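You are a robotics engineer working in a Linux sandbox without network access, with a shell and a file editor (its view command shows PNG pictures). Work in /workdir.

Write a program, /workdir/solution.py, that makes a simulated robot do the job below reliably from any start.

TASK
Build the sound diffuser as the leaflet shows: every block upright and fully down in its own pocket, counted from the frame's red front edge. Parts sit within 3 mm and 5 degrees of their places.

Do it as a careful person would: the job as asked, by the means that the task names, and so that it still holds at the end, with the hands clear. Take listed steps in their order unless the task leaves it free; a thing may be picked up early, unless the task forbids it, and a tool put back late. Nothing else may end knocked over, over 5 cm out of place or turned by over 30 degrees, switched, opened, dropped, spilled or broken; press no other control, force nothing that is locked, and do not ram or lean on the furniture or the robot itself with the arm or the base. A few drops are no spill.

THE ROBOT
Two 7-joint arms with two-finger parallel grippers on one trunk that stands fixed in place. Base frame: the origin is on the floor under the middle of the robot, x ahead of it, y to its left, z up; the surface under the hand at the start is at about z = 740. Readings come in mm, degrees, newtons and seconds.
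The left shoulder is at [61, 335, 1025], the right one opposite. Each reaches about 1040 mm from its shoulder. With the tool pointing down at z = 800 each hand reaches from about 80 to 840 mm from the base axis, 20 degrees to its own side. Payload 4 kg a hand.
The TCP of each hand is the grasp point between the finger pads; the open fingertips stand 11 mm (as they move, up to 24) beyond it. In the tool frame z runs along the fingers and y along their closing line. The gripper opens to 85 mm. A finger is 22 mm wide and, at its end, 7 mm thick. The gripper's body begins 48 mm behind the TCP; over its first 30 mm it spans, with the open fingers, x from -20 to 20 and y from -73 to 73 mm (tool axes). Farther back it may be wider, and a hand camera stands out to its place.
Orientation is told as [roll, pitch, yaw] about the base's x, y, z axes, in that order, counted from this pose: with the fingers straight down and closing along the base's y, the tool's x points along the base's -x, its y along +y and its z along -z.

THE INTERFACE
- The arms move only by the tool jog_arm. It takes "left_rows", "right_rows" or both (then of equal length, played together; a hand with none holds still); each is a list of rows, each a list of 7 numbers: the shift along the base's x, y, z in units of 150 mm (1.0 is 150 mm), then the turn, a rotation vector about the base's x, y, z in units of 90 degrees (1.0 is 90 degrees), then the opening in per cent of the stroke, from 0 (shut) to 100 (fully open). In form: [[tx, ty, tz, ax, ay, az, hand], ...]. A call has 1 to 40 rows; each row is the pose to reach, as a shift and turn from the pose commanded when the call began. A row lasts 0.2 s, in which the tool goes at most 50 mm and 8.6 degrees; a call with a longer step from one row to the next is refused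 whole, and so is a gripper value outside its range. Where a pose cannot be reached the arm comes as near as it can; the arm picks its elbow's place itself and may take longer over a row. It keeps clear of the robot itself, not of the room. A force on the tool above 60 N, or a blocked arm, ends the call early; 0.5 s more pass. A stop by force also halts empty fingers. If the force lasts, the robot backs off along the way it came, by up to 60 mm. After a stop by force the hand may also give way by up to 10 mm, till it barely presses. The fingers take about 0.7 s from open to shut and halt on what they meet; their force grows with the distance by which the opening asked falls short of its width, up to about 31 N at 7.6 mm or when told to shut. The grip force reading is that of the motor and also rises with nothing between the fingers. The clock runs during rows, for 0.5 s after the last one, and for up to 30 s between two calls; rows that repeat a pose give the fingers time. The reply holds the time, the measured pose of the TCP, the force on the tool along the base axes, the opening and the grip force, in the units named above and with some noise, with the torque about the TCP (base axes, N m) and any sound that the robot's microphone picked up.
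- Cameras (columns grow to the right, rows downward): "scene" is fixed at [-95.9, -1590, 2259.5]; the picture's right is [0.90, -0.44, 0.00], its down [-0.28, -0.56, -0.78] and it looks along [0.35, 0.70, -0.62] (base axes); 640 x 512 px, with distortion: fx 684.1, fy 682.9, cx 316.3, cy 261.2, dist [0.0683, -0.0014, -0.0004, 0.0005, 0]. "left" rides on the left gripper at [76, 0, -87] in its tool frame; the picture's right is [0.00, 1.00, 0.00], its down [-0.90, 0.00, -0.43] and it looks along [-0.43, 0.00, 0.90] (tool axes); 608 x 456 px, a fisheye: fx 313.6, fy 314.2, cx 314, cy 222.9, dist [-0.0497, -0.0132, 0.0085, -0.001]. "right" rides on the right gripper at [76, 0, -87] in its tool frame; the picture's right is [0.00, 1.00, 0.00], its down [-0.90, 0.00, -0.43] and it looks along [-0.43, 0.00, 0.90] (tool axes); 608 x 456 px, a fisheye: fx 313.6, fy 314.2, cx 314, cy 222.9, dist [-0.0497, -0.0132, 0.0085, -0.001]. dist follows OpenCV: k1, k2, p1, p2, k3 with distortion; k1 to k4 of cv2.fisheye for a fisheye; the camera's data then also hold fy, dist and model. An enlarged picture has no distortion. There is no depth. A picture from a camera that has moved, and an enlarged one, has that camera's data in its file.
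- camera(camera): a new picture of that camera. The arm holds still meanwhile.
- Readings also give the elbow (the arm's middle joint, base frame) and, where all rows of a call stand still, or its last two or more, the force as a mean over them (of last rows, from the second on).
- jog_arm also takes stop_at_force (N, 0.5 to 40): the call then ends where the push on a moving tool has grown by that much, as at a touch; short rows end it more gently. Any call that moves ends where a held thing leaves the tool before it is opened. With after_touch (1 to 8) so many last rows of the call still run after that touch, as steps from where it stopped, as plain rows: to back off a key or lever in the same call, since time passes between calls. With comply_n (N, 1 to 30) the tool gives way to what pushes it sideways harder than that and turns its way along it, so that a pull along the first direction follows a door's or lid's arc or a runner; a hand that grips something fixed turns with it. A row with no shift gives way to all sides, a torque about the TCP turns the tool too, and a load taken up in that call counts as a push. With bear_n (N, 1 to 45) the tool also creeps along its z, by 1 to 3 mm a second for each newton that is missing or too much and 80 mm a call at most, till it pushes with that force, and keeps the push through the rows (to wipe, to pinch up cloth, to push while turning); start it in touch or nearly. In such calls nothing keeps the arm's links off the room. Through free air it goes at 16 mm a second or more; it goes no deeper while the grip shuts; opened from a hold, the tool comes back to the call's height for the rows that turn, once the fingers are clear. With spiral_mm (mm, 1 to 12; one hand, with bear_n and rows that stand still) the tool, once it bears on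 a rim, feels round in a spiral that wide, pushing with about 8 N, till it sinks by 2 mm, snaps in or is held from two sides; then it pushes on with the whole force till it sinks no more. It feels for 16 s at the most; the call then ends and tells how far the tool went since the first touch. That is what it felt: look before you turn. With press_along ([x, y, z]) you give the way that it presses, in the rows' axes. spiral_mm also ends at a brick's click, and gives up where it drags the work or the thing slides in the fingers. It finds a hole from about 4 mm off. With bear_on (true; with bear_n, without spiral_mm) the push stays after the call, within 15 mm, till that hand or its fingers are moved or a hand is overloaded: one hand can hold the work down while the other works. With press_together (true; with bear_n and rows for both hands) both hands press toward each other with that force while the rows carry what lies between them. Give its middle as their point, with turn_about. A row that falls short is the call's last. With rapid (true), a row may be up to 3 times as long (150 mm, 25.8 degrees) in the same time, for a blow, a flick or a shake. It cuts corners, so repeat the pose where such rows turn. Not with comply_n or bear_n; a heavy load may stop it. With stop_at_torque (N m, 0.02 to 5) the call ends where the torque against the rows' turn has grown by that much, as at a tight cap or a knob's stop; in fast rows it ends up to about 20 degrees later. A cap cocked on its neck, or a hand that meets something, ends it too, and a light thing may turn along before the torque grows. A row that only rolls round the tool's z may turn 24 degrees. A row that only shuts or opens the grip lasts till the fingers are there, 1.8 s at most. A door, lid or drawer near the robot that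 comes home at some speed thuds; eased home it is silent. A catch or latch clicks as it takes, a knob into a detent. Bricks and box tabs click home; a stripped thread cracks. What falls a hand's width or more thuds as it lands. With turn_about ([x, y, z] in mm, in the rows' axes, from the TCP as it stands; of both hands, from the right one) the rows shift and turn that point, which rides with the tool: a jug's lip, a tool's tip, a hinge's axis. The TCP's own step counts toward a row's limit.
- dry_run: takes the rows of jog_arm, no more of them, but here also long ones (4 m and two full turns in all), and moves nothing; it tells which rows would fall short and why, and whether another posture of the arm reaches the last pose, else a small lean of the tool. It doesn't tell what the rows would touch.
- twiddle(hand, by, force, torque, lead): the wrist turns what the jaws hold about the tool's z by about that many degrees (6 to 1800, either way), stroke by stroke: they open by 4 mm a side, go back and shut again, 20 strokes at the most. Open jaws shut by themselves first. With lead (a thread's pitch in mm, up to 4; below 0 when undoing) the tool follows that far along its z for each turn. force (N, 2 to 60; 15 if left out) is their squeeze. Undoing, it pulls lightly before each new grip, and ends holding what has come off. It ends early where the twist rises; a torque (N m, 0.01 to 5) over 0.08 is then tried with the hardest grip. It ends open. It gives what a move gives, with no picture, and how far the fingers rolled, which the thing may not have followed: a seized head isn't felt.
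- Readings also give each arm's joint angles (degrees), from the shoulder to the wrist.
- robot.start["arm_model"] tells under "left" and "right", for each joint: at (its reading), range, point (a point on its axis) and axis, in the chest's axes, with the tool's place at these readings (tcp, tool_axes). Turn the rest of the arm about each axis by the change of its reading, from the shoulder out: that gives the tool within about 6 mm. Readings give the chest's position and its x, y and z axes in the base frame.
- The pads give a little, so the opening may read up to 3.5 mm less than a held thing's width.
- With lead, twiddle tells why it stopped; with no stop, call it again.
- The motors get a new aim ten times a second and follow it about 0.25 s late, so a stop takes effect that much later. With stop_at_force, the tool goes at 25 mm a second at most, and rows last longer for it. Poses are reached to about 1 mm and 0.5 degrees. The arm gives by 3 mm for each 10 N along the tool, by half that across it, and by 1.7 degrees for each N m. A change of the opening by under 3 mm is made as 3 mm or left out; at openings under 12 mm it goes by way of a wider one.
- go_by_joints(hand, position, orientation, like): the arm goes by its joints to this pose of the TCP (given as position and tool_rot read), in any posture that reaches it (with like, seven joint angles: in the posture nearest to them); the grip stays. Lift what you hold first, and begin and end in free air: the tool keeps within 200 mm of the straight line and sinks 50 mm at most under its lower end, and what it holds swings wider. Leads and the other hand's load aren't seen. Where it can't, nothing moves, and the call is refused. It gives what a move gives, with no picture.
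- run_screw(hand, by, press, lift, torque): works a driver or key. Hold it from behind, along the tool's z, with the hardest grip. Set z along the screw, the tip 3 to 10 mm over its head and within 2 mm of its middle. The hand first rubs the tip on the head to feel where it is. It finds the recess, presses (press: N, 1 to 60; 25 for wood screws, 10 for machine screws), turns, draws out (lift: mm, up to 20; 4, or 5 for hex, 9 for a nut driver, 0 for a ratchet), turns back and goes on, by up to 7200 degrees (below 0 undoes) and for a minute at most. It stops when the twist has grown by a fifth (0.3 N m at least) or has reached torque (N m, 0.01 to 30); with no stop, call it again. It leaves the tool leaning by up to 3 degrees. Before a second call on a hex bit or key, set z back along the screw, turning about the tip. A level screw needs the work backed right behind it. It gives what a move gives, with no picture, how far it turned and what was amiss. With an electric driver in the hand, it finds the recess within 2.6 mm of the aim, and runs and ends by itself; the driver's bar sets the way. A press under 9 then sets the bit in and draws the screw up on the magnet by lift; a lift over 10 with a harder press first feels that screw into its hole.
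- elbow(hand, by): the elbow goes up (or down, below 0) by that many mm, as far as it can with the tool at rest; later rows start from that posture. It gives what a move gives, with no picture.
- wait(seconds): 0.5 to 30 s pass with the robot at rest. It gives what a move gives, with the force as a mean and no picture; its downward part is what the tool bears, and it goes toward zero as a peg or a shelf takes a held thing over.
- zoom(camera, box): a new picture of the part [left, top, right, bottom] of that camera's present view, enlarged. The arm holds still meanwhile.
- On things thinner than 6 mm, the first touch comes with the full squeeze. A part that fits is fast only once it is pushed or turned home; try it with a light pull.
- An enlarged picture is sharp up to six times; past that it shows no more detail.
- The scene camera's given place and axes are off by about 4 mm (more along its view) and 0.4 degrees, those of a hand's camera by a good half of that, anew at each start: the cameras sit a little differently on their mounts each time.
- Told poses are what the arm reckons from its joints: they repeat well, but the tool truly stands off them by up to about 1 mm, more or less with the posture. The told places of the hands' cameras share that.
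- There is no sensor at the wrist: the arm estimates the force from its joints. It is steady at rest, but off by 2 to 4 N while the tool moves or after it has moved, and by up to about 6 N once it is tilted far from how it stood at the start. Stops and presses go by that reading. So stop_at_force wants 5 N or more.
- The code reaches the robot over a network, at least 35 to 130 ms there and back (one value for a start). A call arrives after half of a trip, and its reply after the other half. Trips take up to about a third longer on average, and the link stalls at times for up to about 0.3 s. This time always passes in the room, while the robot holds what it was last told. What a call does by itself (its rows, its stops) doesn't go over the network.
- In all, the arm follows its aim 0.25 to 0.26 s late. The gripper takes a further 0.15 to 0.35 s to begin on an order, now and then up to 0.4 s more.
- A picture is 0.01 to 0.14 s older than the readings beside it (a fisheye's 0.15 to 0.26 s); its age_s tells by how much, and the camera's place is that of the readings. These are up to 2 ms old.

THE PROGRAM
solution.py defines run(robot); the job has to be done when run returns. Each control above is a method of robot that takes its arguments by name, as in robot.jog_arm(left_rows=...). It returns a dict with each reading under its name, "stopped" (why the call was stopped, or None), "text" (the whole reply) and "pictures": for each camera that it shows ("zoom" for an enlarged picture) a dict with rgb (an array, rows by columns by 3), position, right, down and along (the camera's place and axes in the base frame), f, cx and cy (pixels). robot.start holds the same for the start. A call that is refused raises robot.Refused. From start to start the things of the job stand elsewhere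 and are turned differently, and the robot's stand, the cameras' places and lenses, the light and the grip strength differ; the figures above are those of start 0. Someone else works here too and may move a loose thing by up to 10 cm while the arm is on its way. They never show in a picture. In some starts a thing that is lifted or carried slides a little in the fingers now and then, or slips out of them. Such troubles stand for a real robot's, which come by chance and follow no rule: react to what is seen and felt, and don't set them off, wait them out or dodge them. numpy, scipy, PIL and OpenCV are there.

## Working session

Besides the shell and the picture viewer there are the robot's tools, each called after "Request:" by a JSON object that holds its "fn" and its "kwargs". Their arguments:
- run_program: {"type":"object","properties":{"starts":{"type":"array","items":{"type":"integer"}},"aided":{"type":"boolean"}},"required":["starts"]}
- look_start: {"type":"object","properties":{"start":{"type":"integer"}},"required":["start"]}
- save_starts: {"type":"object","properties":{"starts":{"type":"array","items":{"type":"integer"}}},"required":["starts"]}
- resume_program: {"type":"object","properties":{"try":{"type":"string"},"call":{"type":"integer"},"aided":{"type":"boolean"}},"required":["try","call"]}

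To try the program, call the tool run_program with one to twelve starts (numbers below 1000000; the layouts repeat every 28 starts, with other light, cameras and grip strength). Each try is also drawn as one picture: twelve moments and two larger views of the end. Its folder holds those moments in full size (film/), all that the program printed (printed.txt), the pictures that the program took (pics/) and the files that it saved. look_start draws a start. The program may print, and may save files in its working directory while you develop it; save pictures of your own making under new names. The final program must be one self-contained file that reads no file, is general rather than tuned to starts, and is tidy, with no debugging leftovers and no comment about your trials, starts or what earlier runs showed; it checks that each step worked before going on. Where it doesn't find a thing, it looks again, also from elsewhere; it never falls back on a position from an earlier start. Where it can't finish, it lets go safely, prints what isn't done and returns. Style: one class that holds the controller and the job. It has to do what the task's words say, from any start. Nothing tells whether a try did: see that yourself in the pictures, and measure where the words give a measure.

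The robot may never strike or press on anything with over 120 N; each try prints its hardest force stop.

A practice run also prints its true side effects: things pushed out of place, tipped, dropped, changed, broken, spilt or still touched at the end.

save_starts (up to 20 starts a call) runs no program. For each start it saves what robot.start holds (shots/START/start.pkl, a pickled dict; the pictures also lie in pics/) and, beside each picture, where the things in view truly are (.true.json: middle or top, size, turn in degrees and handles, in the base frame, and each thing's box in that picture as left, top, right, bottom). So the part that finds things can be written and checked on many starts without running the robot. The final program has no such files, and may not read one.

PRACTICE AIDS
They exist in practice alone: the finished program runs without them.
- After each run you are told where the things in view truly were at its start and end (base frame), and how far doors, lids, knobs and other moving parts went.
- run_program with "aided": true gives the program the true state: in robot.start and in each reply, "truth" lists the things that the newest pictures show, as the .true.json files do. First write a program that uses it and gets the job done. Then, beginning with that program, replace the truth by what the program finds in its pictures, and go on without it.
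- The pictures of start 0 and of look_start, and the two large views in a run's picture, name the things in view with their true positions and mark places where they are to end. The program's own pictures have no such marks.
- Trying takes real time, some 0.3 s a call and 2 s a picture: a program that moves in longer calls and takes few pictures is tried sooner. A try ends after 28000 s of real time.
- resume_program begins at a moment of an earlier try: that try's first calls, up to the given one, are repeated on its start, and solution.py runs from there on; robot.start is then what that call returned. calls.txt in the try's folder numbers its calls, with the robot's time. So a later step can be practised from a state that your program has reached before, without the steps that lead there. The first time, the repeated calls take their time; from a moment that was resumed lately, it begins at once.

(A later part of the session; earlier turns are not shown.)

```bash
cd /workdir && sed -n 272,330p src/b_vision.py; cat src/c_planning.py
```

```text
    """Fits a held block, which is sought along the axis with the widest spread and taken to keep its attitude."""
    outline = functools.partial(box_outline, spacing=2.5, play=0.35, silhouette=True)
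    fits = [fit(shifted(block, by * block.axes[:, np.argmax(spread)]), outline, [view], lambda _: others,
                (*spread, 0, 0, 0), (2, 1.5), block.axes) for by in range(-15, 10, 3)]
    return max(fits, key=lambda fitted: fitted.support - 0.025 * apart(fitted, block)[0])


def colour_share(box, colour, views, others):
    """How much of what the views see well of a box has the colour; not a number if they see too little of it."""
    values = []
    for view, axis, side in itertools.product(views, range(3), (-1, 1)):
        if facing(box, view.camera.centre, axis, side) > GLARE + 0.1:
            half = np.where(np.arange(3) == axis, 0, np.maximum(box.half - 4, 0))
            points = skin(pose(box.centre + side * box.half[axis] * box.axes[:, axis], box.axes, half=half), 6)
            blockers = [grown(other, 2) for other in others + view.cover]
            seen = points[in_picture(view, points) & ~hidden(points, view.camera.centre, blockers)]
            if len(seen):
                values += list(sample(view.colours[colour], project(view, seen)[None])[0])
    return np.mean(values) if len(values) > 20 else np.nan


def shown_absent(block, views, others):
    """Whether the views show something else in a block's place. Cream in the shade can't be told from bare wood."""
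    return (colour_share(block, "table", views, others) > 0.25
            or block.kind != "cream" and colour_share(block, block.kind, views, others) < 0.15)


def sits(place, views, others):
    """Whether the views show a block upright and fully down at its place; None if they leave it open."""
    home = fit_block(place, views, others, (0.7, 0.7, 0.7, 0.1, 0.1, 1.5), reaches=(2, 1.5))
    guesses = stances(place) + (wedged(place) if home.support < 0.6 else [])
    free = max((fit_block(guess, views, others, (4,) * 6, reaches=(6, 4, 2, 1.5)) for guess in guesses),
               key=lambda block: block.support)
    offsets = [block.centre - place.centre + place.half[2] * (block.axes[:, 2] - UP) for block in (home, free)]
    home_off, free_off = (np.hypot(*offset[:2]) > 2.2 or offset[2] > 3.5 for offset in offsets)
    if len(views) == 1 or home_off or home.support < 0.6 or free_off: dbg("  seat", place.kind, offsets[0], home.support, home.visible, "free", offsets[1], apart(free, place)[1], free.support)  # DBG
    if shown_absent(place, views, others) or free_off and free.visible > 25 and free.support > max(0.75, home.support + 0.2):
        return False
    return True if home.visible > 15 and home.support > 0.5 and not home_off else None


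def frame_shown(frame, filled, views, others):
    """Whether the views bear out a fitted frame by its edges, its red edge and the colours of its blocks."""
    blocks = [seated(kind, cell, frame) for cell, kind in filled.items()]
    red = carried(slab(RED_EDGE[:2], RED_EDGE[2:], (FLOOR, FLOOR + 0.5)), frame)
    absent = [shown_absent(block, views, others + [other for other in blocks if other is not block]) for block in blocks]
    return (frame.support > 0.45 and sum(absent) <= 1 + len(blocks) // 6
            and not colour_share(red, "red", views, others + blocks + frame_boxes(frame)[1:]) < 0.25)


def fit_mount(frame, views):
    """Finds how a camera truly sits on its hand, from views of the empty frame taken in several attitudes."""
    mount, offset = ORIGIN, np.zeros(12)
    spread = np.array([2.5] * 3 + [0.3] * 3 + [20, 20, 0.5, 0.03, 0.03, 10])
    for reach in (8, 5, 3, 1.5, 1.5):
        rows, traces = [], []
        for view in views:
            view.camera = carried(mount, view.told)
            traced = trace(view, frame_outline(frame, view.camera.centre, {}), reach, [])
# ---------------------------------------------------------------- grips and paths

def turns_of(grip):
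    """A grip from each of the eight sides from which a block looks the same."""
    return [changed(carried(grip, side), cost=0.0) for side in alike(ORIGIN)]


@functools.cache
def end_grips(kind, lean):
    """The tool's poses in the coordinates of a block whose end it grips, shallow enough to clear lower blocks."""
    axes = attitude(0, lean)
    depth = 18 - 10 * abs(axes[0, 2])
    tip = np.array([depth / 2 * np.tan(np.radians(lean)), 0, HEIGHTS[kind] / 2 - depth])
    return turns_of(pose(tip - fingertip(SIDE) * axes[:, 2], axes))


def can_stand_up(grip):
    """Whether a tool that holds a block so has a lean that the arm can take when the block is upright."""
    lean = np.degrees(np.arctan2(grip.axes[2, 0] * -np.sign(grip.axes[2, 2]), abs(grip.axes[2, 2])))
    return -40 < lean < 62


def rough_grips(block):
    """Grips from above on a block in any pose, in its coordinates, the cheapest first; the pads may have to turn it."""
    grips = []
    for axis, side, skew, roll in itertools.product((0, 1), (-1, 1), (0, -18, 18, -33, 33), (0, -12, 12, -24, 24)):
        normal = side * block.axes[:, axis]
        turn = turned(UP * (bearing(normal) + 90 + skew)) @ turned([roll, 0, 0])
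        askew = np.degrees(np.arccos(min(1.0, -turn[:, 1] @ normal)))
        if askew > 35:
            continue
        for lean, along, rise in itertools.product((-32, 0, 15, 40, 56), np.linspace(-0.75, 0.75, 7), (0, 7, 13)):
            axes = turn @ attitude(0, lean)
            tip = block.centre + along * block.half[2] * block.axes[:, 2] + rise * turn[:, 2]
            if clearance(tip[None], [block]) < -6:
                grip = relative(pose(tip - fingertip(SIDE) * axes[:, 2], axes), block)
                grip.cost = askew / 8 + rise / 8 + abs(along) + abs(lean - 15) / 40 + 4 * (not can_stand_up(grip))
                grips.append(grip)
    return sorted(grips, key=lambda grip: grip.cost)


def alike(block):
    """The eight poses in which a block fills the same space."""
    return [changed(block, axes=block.axes @ turned(UP * 90 * quarter) @ turned([180 * flip, 0, 0]))
            for flip in range(2) for quarter in range(4)]


def nearest_alike(block, axes):
    return max(alike(block), key=lambda other: np.trace(other.axes.T @ axes))


def squeezed(block):
    """A block in tool coordinates once the pads have centred it and lie flat on it; its z points to the hand."""
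    normal = block.axes[:, np.abs(block.axes[1]).argmax()]
    turn = Rotation.align_vectors([[0, np.sign(normal[1]), 0]], [normal])[0].as_matrix()
    return nearest_alike(block_at(block.kind, block.centre * [1, 0, 1], turn @ block.axes), attitude(0, 0))


@functools.cache
def hand_skin(opening):
    return np.concatenate([skin(box, 5.0) for box in hand_boxes(opening)])


def hand_clearance(tool, opening, boxes):
    """The room between the hand and the boxes, counted up to 25 mm."""
    points = tool.centre + hand_skin(opening) @ tool.axes.T
    least = min(25.0, points[:, 2].min() - TABLE)
    for box in boxes:
        extent = np.abs(box.axes) @ box.half + least
        near = points[(np.abs(points - box.centre) < extent).all(1)]
        if len(near):
            least = min(least, clearance(near, [box]))
    return least


def line(start, end, step):
    """Poses from one tool pose to another, with heading and lean changing evenly and never across the back."""
    first, last = (Rotation.from_matrix(tool.axes @ attitude(0, 0)).as_euler("ZYX", degrees=True)
                   for tool in (start, end))
    count = int(np.ceil(max(1, np.linalg.norm(end.centre - start.centre) / step, np.abs(last - first).sum() / 8)))
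    return [pose(start.centre + share * (end.centre - start.centre),
                 Rotation.from_euler("ZYX", first + share * (last - first), degrees=True).as_matrix() @ attitude(0, 0))
            for share in np.arange(1, count + 1) / count]


def inconvenience(spot):
    """How poor a place on the table is for putting a block down: far from the middle, or close to the front edge."""
    return np.linalg.norm(spot - HANDY) / 200 + 4 * ramp(spot[0], HANDY[0] - 50, SPARE_AREA[0])


def leaflet_box(readings):
    """The space that the leaflet takes, from where its plan was seen."""
    front_left, back_left, back_right, front_right = (
        nearest_point([seen.eye for seen in readings], [seen.rays[corner] for seen in readings]) for corner in range(4))
    right = level(bearing(back_right + front_right - back_left - front_left))
    normal = unit(np.cross(right, back_left + back_right - front_left - front_right))
    middle = (front_left + back_left + back_right + front_right) / 4
    return carried(slab(*LEAFLET), pose(middle, np.column_stack([right, np.cross(normal, right), normal])))
```

```bash
cd /workdir && sed -n 1,380p src/d_controller.py
```

```text
# ---------------------------------------------------------------- the controller

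class Dropped(Exception):
    """The held block has left the fingers."""


class DiffuserBuilder:
    """Drives the arms, keeps track of the frame and the blocks, and does the job."""

    def __init__(self, robot):
        start = robot.start
        self.robot = robot
        self.reading = start
        self.shoulder = {hand: np.array(start["chest position"])
                         + np.array(start["arm_model"][hand]["point"][1]) @ np.array(start["chest axes"])
                         for hand in HANDS}
        self.gains = {hand: white_balance(start["pictures"][hand]) for hand in HANDS}
        self.mount = dict.fromkeys(HANDS, ORIGIN)  # how each camera truly sits, from its told pose
        self.aim = {hand: self.tool(hand) for hand in HANDS}  # the commanded poses
        self.opening = dict.fromkeys(HANDS, STROKE)
        self.hand = "left"  # the hand at work
        self.held = None  # its block, in tool coordinates
        self.avoided = []  # pairs of a hand and a tool pose at which something has failed
        self.borders = None  # of the table
        self.spots = []  # where nothing but blocks or the frame may stand on the table
        self.frame = None
        self.plan = {}
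        self.leaflet = []
        self.loose = []
        self.filled = {}
        self.inspected = set()  # the kinds whose step has been checked
        self.disturbed = False  # whether a mishap may have knocked the seated blocks since they were last seen
        self.doubted = []  # cells whose block is sought because the pictures did not bear it out
        self.hemmed = None  # the loose block for which room is being made
        self.emptied = set()  # cells whose block has been taken out to make room
        self.last_seen = None  # where a missing block is sought first
        self.lost = 0  # how many blocks the last search did not find

    # ------------------------------------------------------------ what stands on the table

    def seated_blocks(self):
        return [changed(seated(kind, cell, self.frame), cell=cell) for cell, kind in self.filled.items()]

    def things(self, but=None):
        board = frame_boxes(self.frame) + self.seated_blocks() if self.frame else []
        return [thing for thing in board + self.leaflet + self.loose if not but or any(thing.centre != but.centre)]

    def held_block(self):
        return [carried(self.held, self.tool())] if self.held else []

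    def empty_cells(self, kind):
        return [cell for cell in CELLS if self.plan[cell] == kind and cell not in self.filled]

    def missing(self):
        """The kinds of the blocks that are unaccounted for, one entry for each block."""
        known = [block.kind for block in self.loose + self.held_block()] + list(self.filled.values())
        return list((Counter(self.plan.values()) - Counter(known)).elements())

    def ceiling(self):
        """The height above which the hand and its block move freely; a missing block may lie on top of others."""
        tops = [TABLE + max(HEIGHTS.values())] + [top_of(block) for block in self.loose + self.seated_blocks()]
        return max(tops) + HEADROOM + SIDE * bool(self.missing())

    def avoid(self, way):
        self.avoided.append((self.hand, way.tool))

    def forget(self, block):
        self.loose = [other for other in self.loose if other is not block]
        self.last_seen = block.centre

    # ------------------------------------------------------------ moving

    def tool(self, hand=None):
        hand = hand or self.hand
        turn = Rotation.from_euler("xyz", self.reading[f"{hand}_tool_rot"], degrees=True)
        return pose(self.reading[f"{hand}_position"], turn.as_matrix() @ TOOL_AT_ZERO)

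    def width(self):
        return self.reading[f"{self.hand}_opening"]

    def rows(self, path):
        aim, opening = self.aim[self.hand], 100 * self.opening[self.hand] / STROKE
        rows = [np.r_[(stop.centre - aim.centre) / 150, turn_between(aim.axes, stop.axes) / 90, opening] for stop in path]
        return {f"{self.hand}_rows": np.array(rows).tolist()}

    def note(self, reply, goal):
        """Takes in the reply to a move, makes sure that a held block is still there, and tells whether the move ran out."""
        self.reading = reply
        self.aim[self.hand] = self.tool() if reply["stopped"] else goal
        if reply["stopped"]: dbg("stopped", reply["stopped"][8:70], self.tool().centre)  # DBG
        if self.held and (reply["stopped"] or self.width() < SIDE - 5):
            if self.robot.wait(seconds=0.5)[f"{self.hand}_opening"] < SIDE - 12:
                dbg("DROPPED", self.held.kind, self.tool().centre, self.width())  # DBG
                self.held, self.last_seen, self.opening[self.hand] = None, self.tool().centre, RELEASE
                raise Dropped
        return not reply["stopped"]

    def play(self, path, **options):
        return self.note(self.robot.jog_arm(**self.rows(path), **options), path[-1])

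    def move(self, *goals, step=45):
        """Goes through free air and lets the arm come to rest; tells whether it arrived."""
        path = [stop for start, end in zip((self.aim[self.hand], *goals), goals) for stop in line(start, end, step)]
        parts = np.array_split(np.array(path), np.ceil(len(path) / 14))
        parts[-1] = [*parts[-1], path[-1], path[-1]]
        if not all(self.play(part) for part in parts):
            return False
        distance, angle = apart(self.tool(), path[-1])
        if distance > 4 or angle > 2.5:
            dbg("short", self.hand, path[-1].centre, distance, angle, self.reading[f"{self.hand}_joint angles"])  # DBG
            self.aim[self.hand] = self.tool()
            return False
        return True

    def feel(self, goal, step=20):
        """Goes straight down to the goal unless it meets something; returns how far above the goal it ended."""
        start = self.aim[self.hand]
        if not self.play(line(start, goal, step), stop_at_force=TOUCH) and apart(self.tool(), start)[1] < 1.5:
            share = (start.centre[2] - self.tool().centre[2]) / (start.centre[2] - goal.centre[2])
            self.aim[self.hand] = changed(goal, centre=start.centre + share * (goal.centre - start.centre))
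        return self.tool().centre[2] - goal.centre[2]

    def set_fingers(self, opening):
        self.opening[self.hand] = opening
        self.play([self.aim[self.hand]] * 2)

    def load(self):
        """The boxes of the hand and of what it holds, in tool coordinates."""
        return hand_boxes(SIDE) + ([self.held] if self.held else [])

    def above(self, tool):
        """The pose straight above a tool pose from which the hand can travel."""
        lowest = min(bottom_of(carried(box, tool)) for box in self.load())
        return shifted(tool, UP * max(0.0, self.ceiling() - lowest))

    def rise(self):
        """Goes straight up to the height for travel, if the hand is lower."""
        for _ in range(3):
            goal = self.above(self.aim[self.hand])
            if goal.centre[2] < self.aim[self.hand].centre[2] + 3 or self.move(goal, step=25):
                break

    def route(self, start, goal):
        """Corners of a way to the goal that leads over all blocks and in front of the leaflet."""
        points = np.concatenate([skin(box, 30) for box in self.load()])
        for back in (0, 60, 120, 200):
            middle = line(start, goal, 1000)
            middle = changed(middle[len(middle) // 2], centre=(start.centre + goal.centre) / 2 - [back, 0, 0])
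            stops = [start, middle, goal] if back else [start, goal]
            path = [stop for one, two in zip(stops, stops[1:]) for stop in line(one, two, 40)]
            lift = UP * max(self.above(stop).centre[2] - stop.centre[2] for stop in path)
            if all(clearance(stop.centre + lift + points @ stop.axes.T, self.leaflet) > 15 for stop in path[:-1]):
                break
        return stops[1:] if lift[2] < 5 else [shifted(stop, lift) for stop in stops] + [goal]

    def travel(self, goal):
        """Goes over everything to the goal, or to the pose above it; tells whether it arrived."""
        self.rise()
        goal = self.above(goal)
        if self.move(*self.route(self.aim[self.hand], goal)):
            return True
        return not self.reading["stopped"] and self.straighten() and self.move(*self.route(self.aim[self.hand], goal))

    def straighten(self):
        """Draws the hand back and up, and takes the arm by its joints to its plain posture; tells whether it could."""
        self.rise()
        x, y, z = self.aim[self.hand].centre
        self.move(changed(self.aim[self.hand], centre=np.array([min(x, READY[0] + 60), y, max(z, READY[2] - 40)])))
        if self.tool().centre[2] < self.above(self.tool()).centre[2] - 5:
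            return False
        goal = pose(READY * [1, HANDS[self.hand], 1], attitude(0, 20))
        angles = Rotation.from_matrix(goal.axes @ TOOL_AT_ZERO).as_euler("xyz", degrees=True)
        was = self.reading[f"{self.hand}_joint angles"]  # DBG
        try:
            reply = self.robot.go_by_joints(hand=self.hand, position=goal.centre.tolist(), orientation=angles.tolist(),
                                            like=list(POSTURE))
        except self.robot.Refused:
            dbg("straighten refused", was)  # DBG
            return False
        dbg("straighten", self.hand, np.int32(was), np.int32(reply[f"{self.hand}_joint angles"]))  # DBG
        return self.note(reply, goal)

    def park(self):
        self.travel(pose(PARKING * [1, HANDS[self.hand], 1], attitude(0, 25)))

    def use(self, hand):
        """Makes this the hand at work, with the other one out of its way and its arm not wound up."""
        if hand != self.hand:
            self.park()
            self.hand = hand
        angles = np.array(self.reading[f"{hand}_joint angles"])
        if (np.abs(angles - POSTURE) > LEEWAY).any() or min(angles[1], angles[5]) < -12:
            self.straighten()

    def rehearse(self, *ways):
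        """Tells whether the arm can follow these approaches in turn, if need be after straightening it."""
        for straightened in (False, True):
            path = [self.aim[self.hand]]
            for way in ways:
                path += [*line(path[-1], way.high, 150)[::-3][::-1], way.tool, way.high]
                reply = self.robot.dry_run(**self.rows(path[1:]))
                if "row" in str(reply.get(f"{self.hand} hand would fall short")):
                    dbg("rehearse", reply["text"][:150], way.tool.centre, bearing(way.tool.axes[:, 0]))  # DBG
                    break
            else:
                return True
            if not straightened:
                self.straighten()
        self.avoid(way)
        return False

    # ------------------------------------------------------------ looking

    def look(self, box=None):
        """A picture from the working hand, or an enlarged part of it."""
        hand = self.hand
        reply = self.robot.zoom(camera=hand, box=box) if box else self.robot.camera(camera=hand)
        cover = [carried(part, self.tool()) for part in finger_boxes(self.width())]
        view = make_view(reply["pictures"]["zoom" if box else hand], self.gains[hand], cover)
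        view.hand, view.camera = hand, carried(self.mount[hand], view.told)
        return view

    def survey(self, places, height=1010.0):
        """Views from above these places, each by the nearer hand."""
        views = []
        for x, y in sorted(places, key=lambda place: (place[1] > 0) != (self.hand == "left")):
            self.use("left" if y > 0 else "right")
            self.rise()
            self.opening[self.hand] = STROKE
            self.travel(pose([x, y, height], attitude(0, 30 if x > 400 else 12)))
            views.append(self.look())
        return views

    def survey_table(self, round_number):
        """Views of the whole table, from other places in each round."""
        shift = (0, -45, 45)[round_number % 3]
        return self.survey([(x + shift, side * (y - shift)) for side in HANDS.values()
                            for x, y in ((420, 450), (420, 170), (610, 170), (610, 450))])

    def survey_round(self, point):
        """Views from four sides of a point."""
        x, y = np.clip(point[:2] - [30, 0], [450, -480], [690, 480])
        return self.survey([(x - 70, y - 90), (x + 60, y - 90), (x + 60, y + 90), (x - 70, y + 90)], height=960)

    def calibrate(self, hand):
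        """Measures on the empty frame how a hand's camera sits; tells whether all views agree on the frame."""
        self.use(hand)
        side, views = HANDS[hand], []
        outward = bearing(self.frame.centre - self.shoulder[hand])
        for swing, lean, height in ((0, 35, 935), (-55, 25, 900), (55, 25, 900), (15 * side, 15, 890)):
            heading = outward + swing
            goal = pose([*(self.frame.centre - level(heading) * (15 + lean))[:2], height], attitude(heading, lean))
            while self.strain(hand, goal) == np.inf and goal.centre[0] > 400:
                goal = shifted(goal, -15 * level(outward))
            self.travel(goal)
            views.append(self.look(FRAME_ZOOM))
        self.mount[hand] = fit_mount(self.frame, views)
        self.frame = fit_frame(self.frame, {}, views, [])
        dbg("mount", hand, self.mount[hand].centre, turn_between(np.eye(3), self.mount[hand].axes), self.frame.support)  # DBG
        supports = [fit_frame(self.frame, {}, [view], [], spread=(0,) * 6, reaches=(1.5,)).support for view in views]
        dbg("  supports", np.array(supports))  # DBG
        return min(supports) > 0.3

    def read_leaflet(self):
        """Reads the plan from several places till two readings agree, and notes where the leaflet stands."""
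        readings = []
        for ahead, aside, lean in LEAFLET_VIEWS:
            self.travel(pose(self.frame.centre + [ahead, aside, 310], attitude(0, lean)))
            seen = read_plan(self.look(LEAFLET_ZOOM))
            dbg("plan", seen and (seen.sureness, ["".join(seen.plan[c, r][0] for c in range(5)) for r in (3, 2, 1, 0)]))  # DBG
            if seen:
                readings.append(seen)
                agreeing = [other for other in readings if other.plan == seen.plan]
                if len(agreeing) > 1:
                    self.plan, self.leaflet = seen.plan, [leaflet_box(agreeing)]
                    return
        raise RuntimeError("the leaflet's plan could not be read")

    def prepare(self):
        """Finds the frame, measures the cameras, reads the leaflet, and finds the blocks and the spare places."""
        for self.hand in HANDS:
            self.straighten()
        for round_number in range(3):
            views = self.survey_table(round_number)
            self.frame = find_frame(views, FRAME_AREA, {})
            dbg("frame", self.frame and (self.frame.centre, bearing(self.frame.axes[:, 0]), self.frame.support))  # DBG
            if self.frame and all(map(self.calibrate, sorted(HANDS, key=lambda hand: hand != self.hand))):
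                break
        else:
            raise RuntimeError("the frame was not found")
        self.read_leaflet()
        dbg("leaflet", self.leaflet[0].centre, self.leaflet[0].axes[:, 2])  # DBG
        for view in views:
            view.camera = carried(self.mount[view.hand], view.told)
        self.borders = table_borders(views)
        for block in find_standing(views, self.things()):
            if block.kind in self.missing():
                self.loose.append(block)
        for spot in sorted(table_grid(SPARE_AREA, 50).reshape(-1, 3), key=inconvenience):
            if not colour_share(pose(spot, np.eye(3), half=np.array([50, 50, 0])), "table", views, self.things()) < 0.75:
                self.spots.append(spot)
        dbg("missing", self.missing(), len(self.spots))  # DBG

    def locate_frame(self, views):
        """Measures the frame anew, seeking it if it has been moved; tells whether the views show it."""
        others = self.loose + self.held_block()
        frame = shifted(self.frame, UP * (TABLE - self.frame.centre[2]))
        frame = fit_frame(frame, self.filled, views, others, spread=(10, 10, 1, 0, 0, 5))
        if frame.visible < 40:
            return False
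        if not frame_shown(frame, self.filled, views, others):
            dbg("frame not shown", frame.support, frame.visible)  # DBG
            frame = find_frame(views, area_round(self.frame.centre, 320), self.filled, others)
            if not frame or not frame_shown(frame, self.filled, views, others):
                return False
        self.frame = frame
        return True

    def track(self, block, views, closely=False):
        """Measures a loose block anew. It is forgotten, and False returned, if the views show that it isn't there.

        A block on the table that is looked at closely is also forgotten if its edges aren't found.
        """
        others = self.things(but=block)
        fitted = refit_block(block, views, others)
        if fitted.visible > 20 and fitted.support > 0.55 and not shown_absent(fitted, views, others):
            block.centre, block.axes = fitted.centre, fitted.axes
        elif shown_absent(block, views, others) or closely and on_table(block) and fitted.support < 0.4:
            dbg("gone", block.kind, block.centre, fitted.support, fitted.visible, colour_share(block, block.kind, views, others), colour_share(block, "table", views, others))  # DBG
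            self.forget(block)
            return False
        return True

    def sits_in(self, cell, views):
        place = seated(self.plan[cell], cell, self.frame)
        return sits(place, views, self.things(but=place))

    def review(self, views, area):
        """Brings what is known up to date with these views, and finds missing blocks in the area."""
        self.locate_frame(views)
        for block in list(self.loose):
            self.track(block, views)
        for kind in self.missing():
            block = find_fallen(views, area, kind, self.things(), self.borders)
            if block:
                cell = min(self.empty_cells(kind), key=lambda cell: apart(seated(kind, cell, self.frame), block)[0])
                dbg("found", block.kind, block.centre, tilt_of(block), block.support, on_table(block))  # DBG
                if apart(seated(kind, cell, self.frame), block)[0] < 6 and self.sits_in(cell, views):
                    dbg("  in its pocket", cell)  # DBG
                    self.filled[cell] = kind
                else:
                    self.loose.append(block)
        self.lost = min(self.lost, len(self.missing()))
        dbg("missing", self.missing())  # DBG

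    def search(self):
        """Seeks newly missing blocks, first round the place where one was last seen and then on the whole table.

        A block that was merely doubted and turns up nowhere else is taken to be in its pocket.
        """
        for round_number in range(4):
            if len(self.missing()) <= self.lost:
                break
            if round_number % 2 == 0:
                point = self.last_seen if round_number == 0 and self.last_seen is not None else self.frame.centre
                self.review(self.survey_round(point), area_round(point, 300))
            else:
                self.review(self.survey_table((round_number + 1) // 2), TABLE_AREA)
        for cell in self.doubted:
            if self.plan[cell] in self.missing():
                self.filled[cell] = self.plan[cell]
        self.doubted, self.lost = [], len(self.missing())

    # ------------------------------------------------------------ choosing the next move

    def strain(self, hand, tool):
        """How awkward a tool pose is for an arm with its elbow up; infinite where the arm can't take it."""
        arm = tool.centre - WRIST * tool.axes[:, 2] - self.shoulder[hand]
        length, swing = np.linalg.norm(arm), wrapped(bearing(tool.axes[:, 0]) - bearing(arm))
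        askew = tool.axes[2, 2] > -0.45 or abs(tool.axes[2, 1]) > 0.45
```

```bash
cd /workdir && sed -n 381,740p src/d_controller.py; cat src/z_dev.py
```

```text
        if askew or not 320 < length < 715 or arm[0] < 120 or abs(swing) > 105:
            return np.inf
        dip = np.arccos((FOREARM ** 2 + length ** 2 - UPPER_ARM ** 2) / (2 * FOREARM * length)) - np.arcsin(arm[2] / length)
        bend = np.degrees(np.arccos((level(bearing(arm)) * np.cos(dip) - UP * np.sin(dip)) @ tool.axes[:, 2]))
        if bend > 103 or any(hand == other and np.less(apart(tool, failed), (15, 5)).all()
                             for other, failed in self.avoided):
            return np.inf
        return (max(0.0, length - 620) / 80) ** 2 + (swing / 100) ** 2 + (max(0.0, bend - 75) / 20) ** 2

    def approaches(self, place, grips, openings):
        """For each hand, the best of these grips on a block at the place, with its tool pose, opening and cost."""
        things, lift, best = self.things(but=place), UP * (self.ceiling() - bottom_of(place)), {}
        for grip in grips:
            if any(way.cost < grip.cost for way in best.values()):
                break
            tool = carried(grip, place)
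            high = shifted(tool, lift)
            strains = {hand: self.strain(hand, tool) + self.strain(hand, high) for hand in HANDS}
            shut = hand_clearance(tool, SIDE, things) if min(strains.values()) < np.inf else 0
            for opening in openings if shut > 2 else ():
                room = min(shut, hand_clearance(tool, opening, things + [place]))
                for hand, strain in strains.items():
                    cost = grip.cost + strain + 6 / room if room > 2 else np.inf
                    if cost < (best[hand].cost if hand in best else np.inf):
                        best[hand] = SimpleNamespace(tool=tool, high=high, grip=grip, opening=opening, cost=cost)
                if room >= min(shut, 10):
                    break
        return best

    def ways(self, place, openings):
        """The approaches to the end of a block at a place, by hand and lean."""
        return {(hand, lean): way for lean in LEANS
                for hand, way in self.approaches(place, end_grips(place.kind, lean), openings).items()}

    def transfer(self, block, picks, puts, cell=None):
        """The cheapest move that takes a block and puts it down with the same hand and grip, or None."""
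        moves = [SimpleNamespace(block=block, hand=hand, pick=pick, put=puts[hand, lean], cell=cell, spot=None,
                                 cost=pick.cost + puts[hand, lean].cost + ((lean - 18) / 22) ** 2)
                 for (hand, lean), pick in picks.items() if (hand, lean) in puts]
        return min(moves, key=lambda move: move.cost, default=None)

    def spare_spots(self, kind, axes=np.eye(3)):
        """A block at each free place on the table, the handiest first."""
        things = self.things()
        blocks = (laid_flat(block_at(kind, spot, axes)) for spot in self.spots)
        return (block for block in blocks if clearance(skin(block, 20), things) > 35)

    def detour(self, block, picks, pockets):
        """A move of a block to a free place from which it can go on to one of the pockets, or None."""
        for spot in itertools.islice(self.spare_spots(block.kind), 25 if picks and any(pockets) else 0):
            ways = self.ways(spot, PICK_OPENINGS[:1])
            move = self.transfer(block, picks, ways)
            if move and any(self.transfer(spot, ways, puts) for puts in pockets):
                return changed(move, spot=spot)
        return None

    def salvage(self, block):
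        """A move that takes a block in any pose with any grip, to put it on a free place; or None."""
        moves = [SimpleNamespace(block=block, hand=hand, pick=pick, put=None, cell=None, spot=None, cost=pick.cost)
                 for hand, pick in self.approaches(block, rough_grips(block), ROUGH_OPENINGS).items()]
        return min(moves, key=lambda move: move.cost, default=None)

    def make_room(self, place):
        """A move that takes away a block which stands close to a place and about as high or higher; or None."""
        self.hemmed, points = place, skin(place, 10)
        near = [other for other in self.loose + [block for block in self.seated_blocks() if block.cell not in self.emptied]
                if other is not place and clearance(points, [other]) < 65 and top_of(other) > top_of(place) - 15]
        near.sort(key=lambda other: clearance(points, [other]) - top_of(other) / 3)
        return next(filter(None, map(self.salvage, near)), None)

    def moves(self, kind):
        """What can be done next for a step, the best first; an entry is None where that can't be done."""
        for block in self.loose:
            if block is self.hemmed or not on_table(block):
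                yield self.salvage(block) or self.make_room(block)
        blocks = [block for block in self.loose if block.kind == kind and on_table(block)]
        if not blocks:
            return
        cells = self.empty_cells(kind)
        places = [seated(kind, cell, self.frame) for cell in cells]
        picks = [self.ways(block, PICK_OPENINGS) if tilt_of(block) < 45 else {} for block in blocks]
        pockets = [{} if overlapping(place, self.loose) else self.ways(place, [RELEASE]) for place in places]
        table = [[self.transfer(block, ways, puts, cell) for cell, puts in zip(cells, pockets)]
                 for block, ways in zip(blocks, picks)]
        pairs = zip(*linear_sum_assignment([[move.cost if move else 100 for move in row] for row in table]))
        yield from sorted(filter(None, (table[i][j] for i, j in pairs)),
                          key=lambda move: move.cost + 3 * (move.hand != self.hand))
        for block, ways in zip(blocks, picks):
            yield self.detour(block, ways, pockets)
        for block in blocks if any(pockets) else ():
            yield self.salvage(block) or self.make_room(block)
        for place, puts in zip(places, pockets):
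            yield None if puts else self.make_room(place)

    # ------------------------------------------------------------ picking up

    def pick(self, move):
        """Looks at the move's block and its neighbours, grips it and lifts it; tells whether it is held."""
        block, self.opening[self.hand] = move.block, move.pick.opening
        if not self.travel(move.pick.tool):
            return False
        view = self.look()
        was = block.centre  # DBG
        near = [other for other in self.loose if apart(other, block)[0] < 200]
        if not all([self.track(other, [view], closely=other is block) for other in near]):
            return False
        way = self.approaches(block, [move.pick.grip], PICK_OPENINGS if move.put else ROUGH_OPENINGS).get(self.hand)
        dbg("  look", block.centre - was, way and way.opening)  # DBG
        if not way:
            return False

        self.opening[self.hand] = way.opening
        if self.move(self.above(way.tool)) and self.feel(way.tool) < 3 and self.play([way.tool] * 2):
            self.set_fingers(0.0)
            self.held = self.gripped(block, roughly=not move.put)
            if not self.held:
                self.set_fingers(way.opening)
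        self.forget(block)
        self.rise()
        return bool(self.held)

    def gripped(self, block, roughly):
        """The block's pose in the fingers that have just shut on it; None if they don't hold it as meant."""
        expected = squeezed(relative(block, self.tool()))
        dbg("  width", self.width())  # DBG
        if roughly:
            return expected if SIDE - 8 < self.width() < 1.5 * SIDE else None
        if not SIDE - 4 < self.width() < SIDE + 1.5:
            return None
        view = changed(self.look(GRIP_ZOOM), cover=[])
        block = fit_held(carried(expected, self.tool()), view, self.things(but=block), (3, 1, 0))
        held = relative(block, self.tool())
        dbg("  grip", relative(held, expected).centre, block.support, block.visible)  # DBG
        return held if block.support > 0.4 and apart(held, expected)[0] < 5 else None

    def watch_slide(self, view):
        """Measures how far the held block has slid down in the fingers."""
        expected, = self.held_block()
        block = fit_held(expected, view, self.things(), (0.3, 0.3, 3))
        dbg("  slide", relative(block, expected).centre, block.support, block.visible)  # DBG
        if block.support > 0.6:
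            self.held = shifted(self.held, self.held.axes[:, 2] * relative(block, expected).centre[2])

    # ------------------------------------------------------------ putting down

    def way_to(self, place):
        """The best approach by which the working hand brings its block to a place, or None."""
        return self.approaches(place, turns_of(relative(ORIGIN, self.held)), [RELEASE]).get(self.hand)

    def hover(self, place):
        """Takes the held block to just short of a place, so that the camera sees it; returns the view, or None."""
        way = self.way_to(place)
        if not way:
            return None
        if not self.travel(shifted(way.tool, -45 * level(bearing(way.tool.axes[:, 0])))):
            self.avoid(way)
            return None
        return self.look()

    def tool_for(self, place):
        """The tool pose that brings the held block to a place by the least turn."""
        return carried(relative(ORIGIN, self.held), nearest_alike(place, self.held_block()[0].axes))

    def release(self):
        self.held = None
        self.set_fingers(max(RELEASE, self.width() + 12))

    def resting_places(self):
        """Free places for the held block: where it stands upright, then where it lies ready to be stood up."""
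        for turns in ([[0, 0, 0]], [[0, 90, 0], [90, 0, 0]]):
            options = [(way.cost + inconvenience(spot.centre), spot) for turn in turns
                       for spot in self.spare_spots(self.held.kind, turned(turn)) if (way := self.way_to(spot))]
            spots = [spot for _, spot in sorted(options, key=lambda option: option[0])[:8]]
            yield from (spot for spot in spots if (move := self.salvage(spot)) and can_stand_up(move.pick.grip))
        yield from spots

    def set_down(self, spot=None):
        """Puts the held block on this or another free place of the table, and measures it there."""
        for spot in itertools.chain([spot] if spot else [], self.resting_places()):
            way = self.way_to(spot)
            if way and self.rehearse(way) and self.travel(way.tool) and self.feel(shifted(way.tool, -3 * UP)) < 18:
                dbg("  set down", spot.centre, tilt_of(spot), self.tool().centre[2] - way.tool.centre[2], round(np.degrees(np.arcsin(way.tool.axes[2, 0]))), round(bearing(way.tool.axes[:, 0])))  # DBG
                self.release()
                self.loose.append(spot)
                self.rise()
                self.track(spot, [self.look()], closely=True)
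                return
        raise RuntimeError("no free place was reached to put a block down")

    def line_up(self, place, offset):
        """Brings the held block's foot over the pocket, allowing for how the tool truly stands."""
        self.move(shifted(self.tool_for(place), offset), step=10)
        for share in (1.0, 0.7):
            block = nearest_alike(self.held_block()[0], place.axes)
            miss = (place.centre + offset - block.centre + block.axes[:, 2] * block.half[2]) * [1, 1, 0]
            if np.abs(miss).max() < 0.6:
                break
            self.move(shifted(self.aim[self.hand], share * miss * (np.abs(miss) > 0.5)))

    def look_closely(self):
        """From close over the frame, measures it finely; returns the view, or None if it isn't where it was."""
        view = self.look(POCKET_ZOOM)
        frame = fit_frame(self.frame, self.filled, [view], self.loose + self.held_block(),
                          spread=(1, 1, 0.7, 0, 0, 0.2), reaches=(3, 2, 1.5))
        dbg("  low", relative(frame, self.frame).centre, apart(frame, self.frame)[1], frame.support, frame.visible)  # DBG
        if frame.support < 0.3 and frame.visible > 40:
            return None
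        self.frame = frame
        return view

    def insert(self, cell):
        """From just over the rim, measures, aims and lowers the held block; tells whether it went home."""
        for along, aside in NUDGES:
            view = self.look_closely()
            if not view:
                break
            self.watch_slide(view)
            place, heading = seated(self.held.kind, cell, self.frame), bearing(self.tool().axes[:, 0])
            self.line_up(place, along * level(heading) + aside * level(heading + 90) + UP * OVER_RIM)
            over = self.aim[self.hand]
            self.feel(shifted(over, -UP * (OVER_RIM + 1)), step=2)
            gap = bottom_of(self.held_block()[0]) - bottom_of(place)
            dbg("  insert", along, aside, "gap", gap, self.reading[f"{self.hand}_ft_force"])  # DBG
            if gap < 3.5:
                return True
            self.move(over, step=10)
        return False

    def reach_rim(self, cell):
        """Carries the held block to just over its pocket, wherever the frame now stands; tells whether it got there."""
        for _ in range(4):
            before = self.frame
            view = self.hover(seated(self.held.kind, cell, self.frame))
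            if not view:
                continue
            self.watch_slide(view)
            if not self.locate_frame([view]):
                self.travel(shifted(self.aim[self.hand], [-80, 0, 50]))
                self.locate_frame([view, self.look()])
                continue
            dbg("  hover", relative(self.frame, before).centre, apart(self.frame, before)[1])  # DBG
            goal = self.tool_for(seated(self.held.kind, cell, self.frame))
            if apart(self.frame, before)[0] > 15 or hand_clearance(goal, SIDE, self.things()) < 0.5:
                continue
            over = shifted(goal, UP * OVER_RIM)
            if self.move(self.above(goal)) and self.feel(over) < 3 and self.play([over] * 2):
                return True
        return False

    def place(self, cell):
        """Seats the held block in its pocket; tells whether it went home and was let go."""
        kind = self.held.kind
        self.inspected.discard(kind)
        if not (self.reach_rim(cell) and self.insert(cell)):
            return False
        self.release()
        self.filled[cell], self.last_seen = kind, self.tool().centre
        view = self.look_closely()
        if view and self.sits_in(cell, [view]) is False:
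            dbg("not seated", cell)  # DBG
            del self.filled[cell]
        self.rise()
        return True

    # ------------------------------------------------------------ the job

    def carry_out(self, move):
        """Makes a move. A block that doesn't go home is put back on the table, and the frame is looked over."""
        dbg(int(self.reading["clock"]), move.block.kind, move.block.centre, "->", move.cell or move.spot and move.spot.centre, move.hand, round(np.degrees(np.arcsin(move.pick.tool.axes[2, 0]))), round(np.degrees(np.arcsin(move.pick.tool.axes[2, 1]))), round(bearing(move.pick.tool.axes[:, 0])), move.put and round(bearing(move.put.tool.axes[:, 0])), move.cost)  # DBG
        self.use(move.hand)
        if not self.rehearse(*filter(None, (move.pick, move.put))):
            return
        if cell := vars(move.block).pop("cell", None):
            del self.filled[cell]
            self.emptied.add(cell)
            self.loose.append(move.block)
        self.disturbed = not on_table(move.block)
        try:
            if not self.pick(move):
                self.avoid(move.pick)
            elif not move.cell:
                self.set_down(move.spot)
            elif not self.place(move.cell):
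                self.avoid(move.put)
                self.disturbed = True
                self.set_down()
                self.review(self.survey_round(self.frame.centre), area_round(self.frame.centre, 300))
        except Dropped:
            self.disturbed |= np.linalg.norm((self.last_seen - self.frame.centre)[:2]) < 250

    def inspect(self, kind=None):
        """Looks at the frame from three places for blocks that are not home; those of the kind must be seen to be."""
        x, y = self.frame.centre[:2]
        views = []
        for back, aside, lean in ((150, -60, 25), (150, 60, 25), (60, 0, 30)):
            self.travel(pose([x - back, y + aside, 975], attitude(0, lean)))
            views.append(self.look(FRAME_ZOOM))
        for cell in list(self.filled) if self.locate_frame(views) else ():
            home = self.sits_in(cell, views)
            if home is False or home is None and self.plan[cell] == kind:
                dbg("unseated", cell, home)  # DBG
                self.last_seen = seated(self.filled.pop(cell), cell, self.frame).centre
                self.doubted += [cell] if home is None else []
        self.disturbed = False

    def build(self):
        """Takes the leaflet's steps in their order; one at which nothing can be done is left after three fresh looks."""
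        self.prepare()
        chances = dict.fromkeys(HEIGHTS, 3)
        for _ in range(MOVES):
            self.search()
            steps = [kind for kind in HEIGHTS if chances[kind] and (self.empty_cells(kind) or kind not in self.inspected)]
            if self.disturbed:
                self.inspect()
            elif not steps:
                return
            elif not self.empty_cells(steps[0]):
                self.inspect(steps[0])
                self.inspected.add(steps[0])
            elif move := next(filter(None, self.moves(steps[0])), None):
                self.carry_out(move)
            else:
                dbg("no move", steps[0])  # DBG
                chances[steps[0]] -= 1
                self.avoided.clear()
                self.review(self.survey_table(chances[steps[0]]), TABLE_AREA)

    def leave(self):
        """Lets go of what is held, low over the table if no place is found for it, and takes the hands away."""
        with suppress(Dropped, RuntimeError, self.robot.Refused):
            if self.held:
                self.set_down()
        with suppress(Dropped):
            if self.held:
                self.feel(shifted(self.aim[self.hand], UP * (TABLE - bottom_of(self.held_block()[0]))))
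                self.release()
        self.park()

    def run(self):
        try:
            self.build()
        except (RuntimeError, self.robot.Refused) as reason:
            print(f"Stopped: {reason}.")
            dbg(traceback.format_exc())  # DBG
        self.leave()
        empty = [f"column {column + 1}, row {row + 1}" for column, row in CELLS if (column, row) not in self.filled]
        print(f"Not done: no block is seated in {'; '.join(empty)}." if empty else "All blocks are seated.")


def run(robot):
    DiffuserBuilder(robot).run()


# ---- development wrapper
import pickle, traceback, time
np.set_printoptions(suppress=True, precision=2, linewidth=200)
_LOG = open("debug.txt", "w")
LIMIT, SEARCHES = 1800, 20
_COUNT = {"search": 0}
def dbg(*a):
    if a[0] == "missing": _COUNT["search"] += 1
    print(*[round(float(x), 2) if isinstance(x, (float, np.floating)) else x for x in a], file=_LOG, flush=True)
class _Proxy:
    def __init__(s, robot):
        s._r = robot; s.start = robot.start; s.Refused = robot.Refused; s.f = open("log.pkl", "wb"); s.n = 0
        s._put("start", {}, robot.start)
    def _put(s, name, kw, r):
        r = dict(r)
        if r.get("pictures"):
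            r["pictures"] = {k: {**p, "rgb": cv2.imencode(".png", p["rgb"])[1]} for k, p in r["pictures"].items()}
        pickle.dump((name, kw, r), s.f); s.f.flush()
    def __getattr__(s, name):
        def call(**kw):
            s.n += 1
            try: r = getattr(s._r, name)(**kw)
            except s.Refused as e:
                s._put(name, kw, {"refused": str(e)}); raise
            s._put(name, kw, r)
            if r.get("clock", 0) > LIMIT or _COUNT["search"] > SEARCHES: raise SystemError("dev limit")
            if name in ("camera", "zoom"): _LOG.write(f"[{s.n}]")
            return r
        return call
def run(robot):
    t0 = time.time()
    b = DiffuserBuilder(_Proxy(robot))
    try: b.run()
    except Exception: dbg(traceback.format_exc()); print(traceback.format_exc()[-600:])
    print("clock", b.reading["clock"], "real", round(time.time() - t0))
```

```bash
cd /workdir && ls; ls runs 2>/dev/null | tail -30; cat show.sh
```

```text
build.py
check.py
dev.py
edit.py
mont.py
pics
probe_lib.py
runs
shots
show.sh
solution.py
src
src_v1
src_v2
src_v3
src_v4
src_v5
src_v6
start0
tmp
018_start145
018_start28
018_start31
018_start4
018_start69
018_start95
019_start112
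019_start113
019_start114
019_start115
019_start116
019_start117
019_start118
019_start119
019_start120
019_start121
019_start122
019_start123
023_start117
023_start121
023_start149
023_start199
023_start202
023_start203
023_start209
023_start225
023_start226
023_start255
023_start292
023_start92
#!/bin/bash
# condensed debug log: only what is out of the ordinary
grep -v -E '^(\[[0-9]+\])*  (look|width|grip|slide|hover|low|insert 0 0 gap -?[0-2]\.)' runs/$1/debug.txt | grep -v -E '^ +(File|self|\^|~|try|return|if|for)' | grep -v -E '  seat .* (0\.[5-9][0-9]?|1\.0) [0-9]+ free' | grep -v -E 'mount|plan \(|^leaflet|^missing \[\]|straighten [lr]|supports|frame \(' | sed -E 's/^(\[[0-9]+\])*(\[[0-9]+\])/\2/; s/stopped in row [0-9]+ \((left|right) hand\): the force on the tool changed by as [a-z]*/touch/; s/np.float[0-9]*//g' | grep -v 'the held thing left' | python3 -c "
import sys,re
prev=None
def r(m):
    x=float(m.group(0)); return str(int(round(x))) if abs(x)>=10 else '%.2g'%x
for l in sys.stdin:
    l=re.sub(r'\[ ','[',re.sub(r' +',' ',re.sub(r'-?\d+\.\d*',r,l.rstrip()))).replace(' ]',']').replace('True','T').replace('False','F')[:150]
    normal=re.match(r'(\[\d+\])?\d+ \w+ \[.*-> \(',l)
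    if normal and '$2'=='': prev=l; continue
    if prev is not None: print(prev); prev=None
    print(l)
"; tail -n 2 runs/$1/printed.txt | cut -c1-200
```

```bash
cd /workdir && grep -n -B8 -A16 "gap 3\.7" runs/023_start121/debug.txt | cut -c1-200 | head -70; echo; grep -h "insert" runs/023_*/debug.txt | awk '{for(i=1;i<=NF;i++) if($i=="gap") print int($(i+1)*2+100.5)/2-50}' | sort -n | uniq -c
```

```text
     12 -1.5
     66 -1
     84 -0.5
     51 0
     17 0.5
      7 1
      3 1.5
      2 3.5
      2 4
      1 5
      1 6.5
      1 7.5
      1 8
      1 9
      1 10.5
      1 11
      1 11.5
      1 13
```

```bash
cd /workdir && grep -n -E "insert .* gap ([3-9]|1[0-9])\." runs/023_*/debug.txt | cut -c1-160; n=$(grep -n -E "insert .* gap ([3-9]|1[0-9])\." runs/023_start121/debug.txt | head -1 | cut -d: -f1); sed -n "$((n-12)),$((n+50))p" runs/023_start121/debug.txt | cut -c1-170
```

```text
runs/023_start117/debug.txt:43:  insert 0 0 gap 3.88 [-4.6, -1.3, 5.4]
runs/023_start117/debug.txt:175:  insert 0 0 gap 7.87 [-0.8, -1.7, 1.6]
runs/023_start121/debug.txt:33:  insert 0 0 gap 7.41 [-1.1, 1.9, 1.3]
runs/023_start121/debug.txt:60:  insert 0 0 gap 11.72 [0.2, 2.1, 0.9]
runs/023_start121/debug.txt:64:  insert 0 0 gap 10.98 [1.1, 1.1, 1.4]
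runs/023_start121/debug.txt:68:  insert 1.3 0 gap 12.79 [-0.1, 1.3, -0.1]
runs/023_start121/debug.txt:72:  insert -1.3 0 gap 3.68 [1.1, 1.0, 2.8]
runs/023_start121/debug.txt:76:  insert 0 1.3 gap 10.69 [-1.2, 1.7, -0.8]
runs/023_start121/debug.txt:80:  insert 0 -1.3 gap 8.85 [1.2, 3.3, 0.9]
runs/023_start202/debug.txt:110:  insert 0 0 gap 5.2 [-1.4, 0.0, 0.4]
runs/023_start209/debug.txt:51:  insert 0 0 gap 3.58 [0.3, 0.7, 0.9]
runs/023_start92/debug.txt:240:  insert 0 0 gap 4.19 [-0.8, 1.8, 8.2]
runs/023_start92/debug.txt:278:  insert 0 0 gap 6.65 [1.7, 0.4, -2.2]
  insert 0 0 gap 0.09 [-0.5, 0.8, 2.8]
[64]  low [ 0.07 -0.29  0.12] 0.03 0.89 131
  seat cream [-0.16  0.41  0.05] 0.4 36 free [3.14 0.15 3.74] 13.34 0.67
124 cream [ 512.04 -358.78  757.  ] -> (3, 0) right 18 0 -3 1 2.45
[69]  look [-0.75  0.25 -0.  ] 62.0
  width 40.0
[74]  grip [-0.56  0.02 -0.  ] 0.69 64
[77]  slide [-0.05  0.05 -2.23] 0.9 40
  hover [ 0.01  0.4  -0.1 ] 0.07
[81]  low [ 0.01 -0.2   0.07] 0.08 0.97 169
  slide [0.03 0.04 0.91] 0.85 40
stopped in row 9 (right hand): the force on the tool changed by as muc [582.3  -3.9 806.8]
  insert 0 0 gap 7.41 [-1.1, 1.9, 1.3]
[86]  low [ 0.15 -0.11 -0.16] 0.0 0.98 167
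  slide [-0.09  0.03  0.35] 0.85 40
  insert 0 0 gap -0.54 [-2.6, 1.0, 3.3]
[90]  low [-0.21  0.02  0.32] 0.02 0.92 142
  seat cream [ 0.18  0.37 -0.43] 0.74 36 free [-0.65  0.47 -1.52] 2.02 0.75
164 cream [504.14 312.79 757.  ] -> (1, 2) left 18 0 1 1 2.31
straighten left [-103   35  -86  103   32   51   10] [-24   7 -10 103  -5  50  17]
[99]  look [ 0.63  0.1  -0.  ] 62.0
  width 40.0
[104]  grip [ 0.25  0.21 -0.  ] 0.74 64
[107]  slide [-0.06 -0.07  0.12] 0.79 42
  hover [-0.14  0.78 -0.04] 0.18
[111]  low [ 0.21  0.18 -0.26] 0.04 0.92 169
  slide [-0.07 -0.05 -0.95] 1.0 42
  insert 0 0 gap -0.8 [0.5, 0.3, 2.5]
[115]  low [ 0.16 -0.16  0.08] 0.01 0.96 140
  seat cream [-0.29 -0.58 -0.03] 0.61 34 free [-0.54 -0.69 -0.55] 1.11 0.64
205 cream [552.61 401.16 757.  ] -> (2, 3) left 25 0 9 0 2.5
[120]  look [ 0.34  0.38 -0.  ] 62.0
  width 40.0
[125]  grip [-0.55  0.49 -0.  ] 0.76 64
[128]  slide [ 0.09 -0.02 -2.77] 0.54 40
  hover [-0.64  0.7  -0.17] 0.09
[132]  low [ 0.27 -0.12  0.21] 0.05 0.95 89
  slide [ 0.11 -0.03 -3.69] 0.56 40
stopped in row 7 (left hand): the force on the tool changed by as much [719.4  43.9 810.1]
  insert 0 0 gap 11.72 [0.2, 2.1, 0.9]
[137]  low [ 0.09 -0.3  -0.01] 0.0 0.97 83
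  slide [-0.08 -0.02 -3.77] 0.54 38
stopped in row 7 (left hand): the force on the tool changed by as much [719.   43.8 809.4]
  insert 0 0 gap 10.98 [1.1, 1.1, 1.4]
[142]  low [ 0.07  0.05 -0.02] 0.02 0.98 90
  slide [ 0.03 -0.02 -3.06] 0.5 40
stopped in row 6 (left hand): the force on the tool changed by as much [720.6  43.3 811.1]
  insert 1.3 0 gap 12.79 [-0.1, 1.3, -0.1]
[147]  low [-0.04  0.05  0.11] 0.01 0.98 83
  slide [-0.09 -0.03 -4.01] 0.57 38
stopped in row 9 (left hand): the force on the tool changed by as much [718.6  44.  802.1]
  insert -1.3 0 gap 3.68 [1.1, 1.0, 2.8]
[152]  low [-0.09  0.1   0.18] 0.01 0.93 89
  slide [-0.09 -0.02 -3.88] 0.55 38
stopped in row 7 (left hand): the force on the tool changed by as much [719.7  43.9 809.3]
  insert 0 1.3 gap 10.69 [-1.2, 1.7, -0.8]
[157]  low [-0.07  0.08 -0.29] 0.02 0.97 91
  slide [ 0.04 -0.02 -2.33] 0.95 40
stopped in row 8 (left hand): the force on the tool changed by as much [719.7  43.5 809.5]
  insert 0 -1.3 gap 8.85 [1.2, 3.3, 0.9]
  set down [480.   0. 757.] 0.0 0.87 25 0
[168][170][172][175][177]missing []
[179][181][183]303 cream [602.03 496.63 757.  ] -> (0, 1) left 18 0 -25 0 2.76
```

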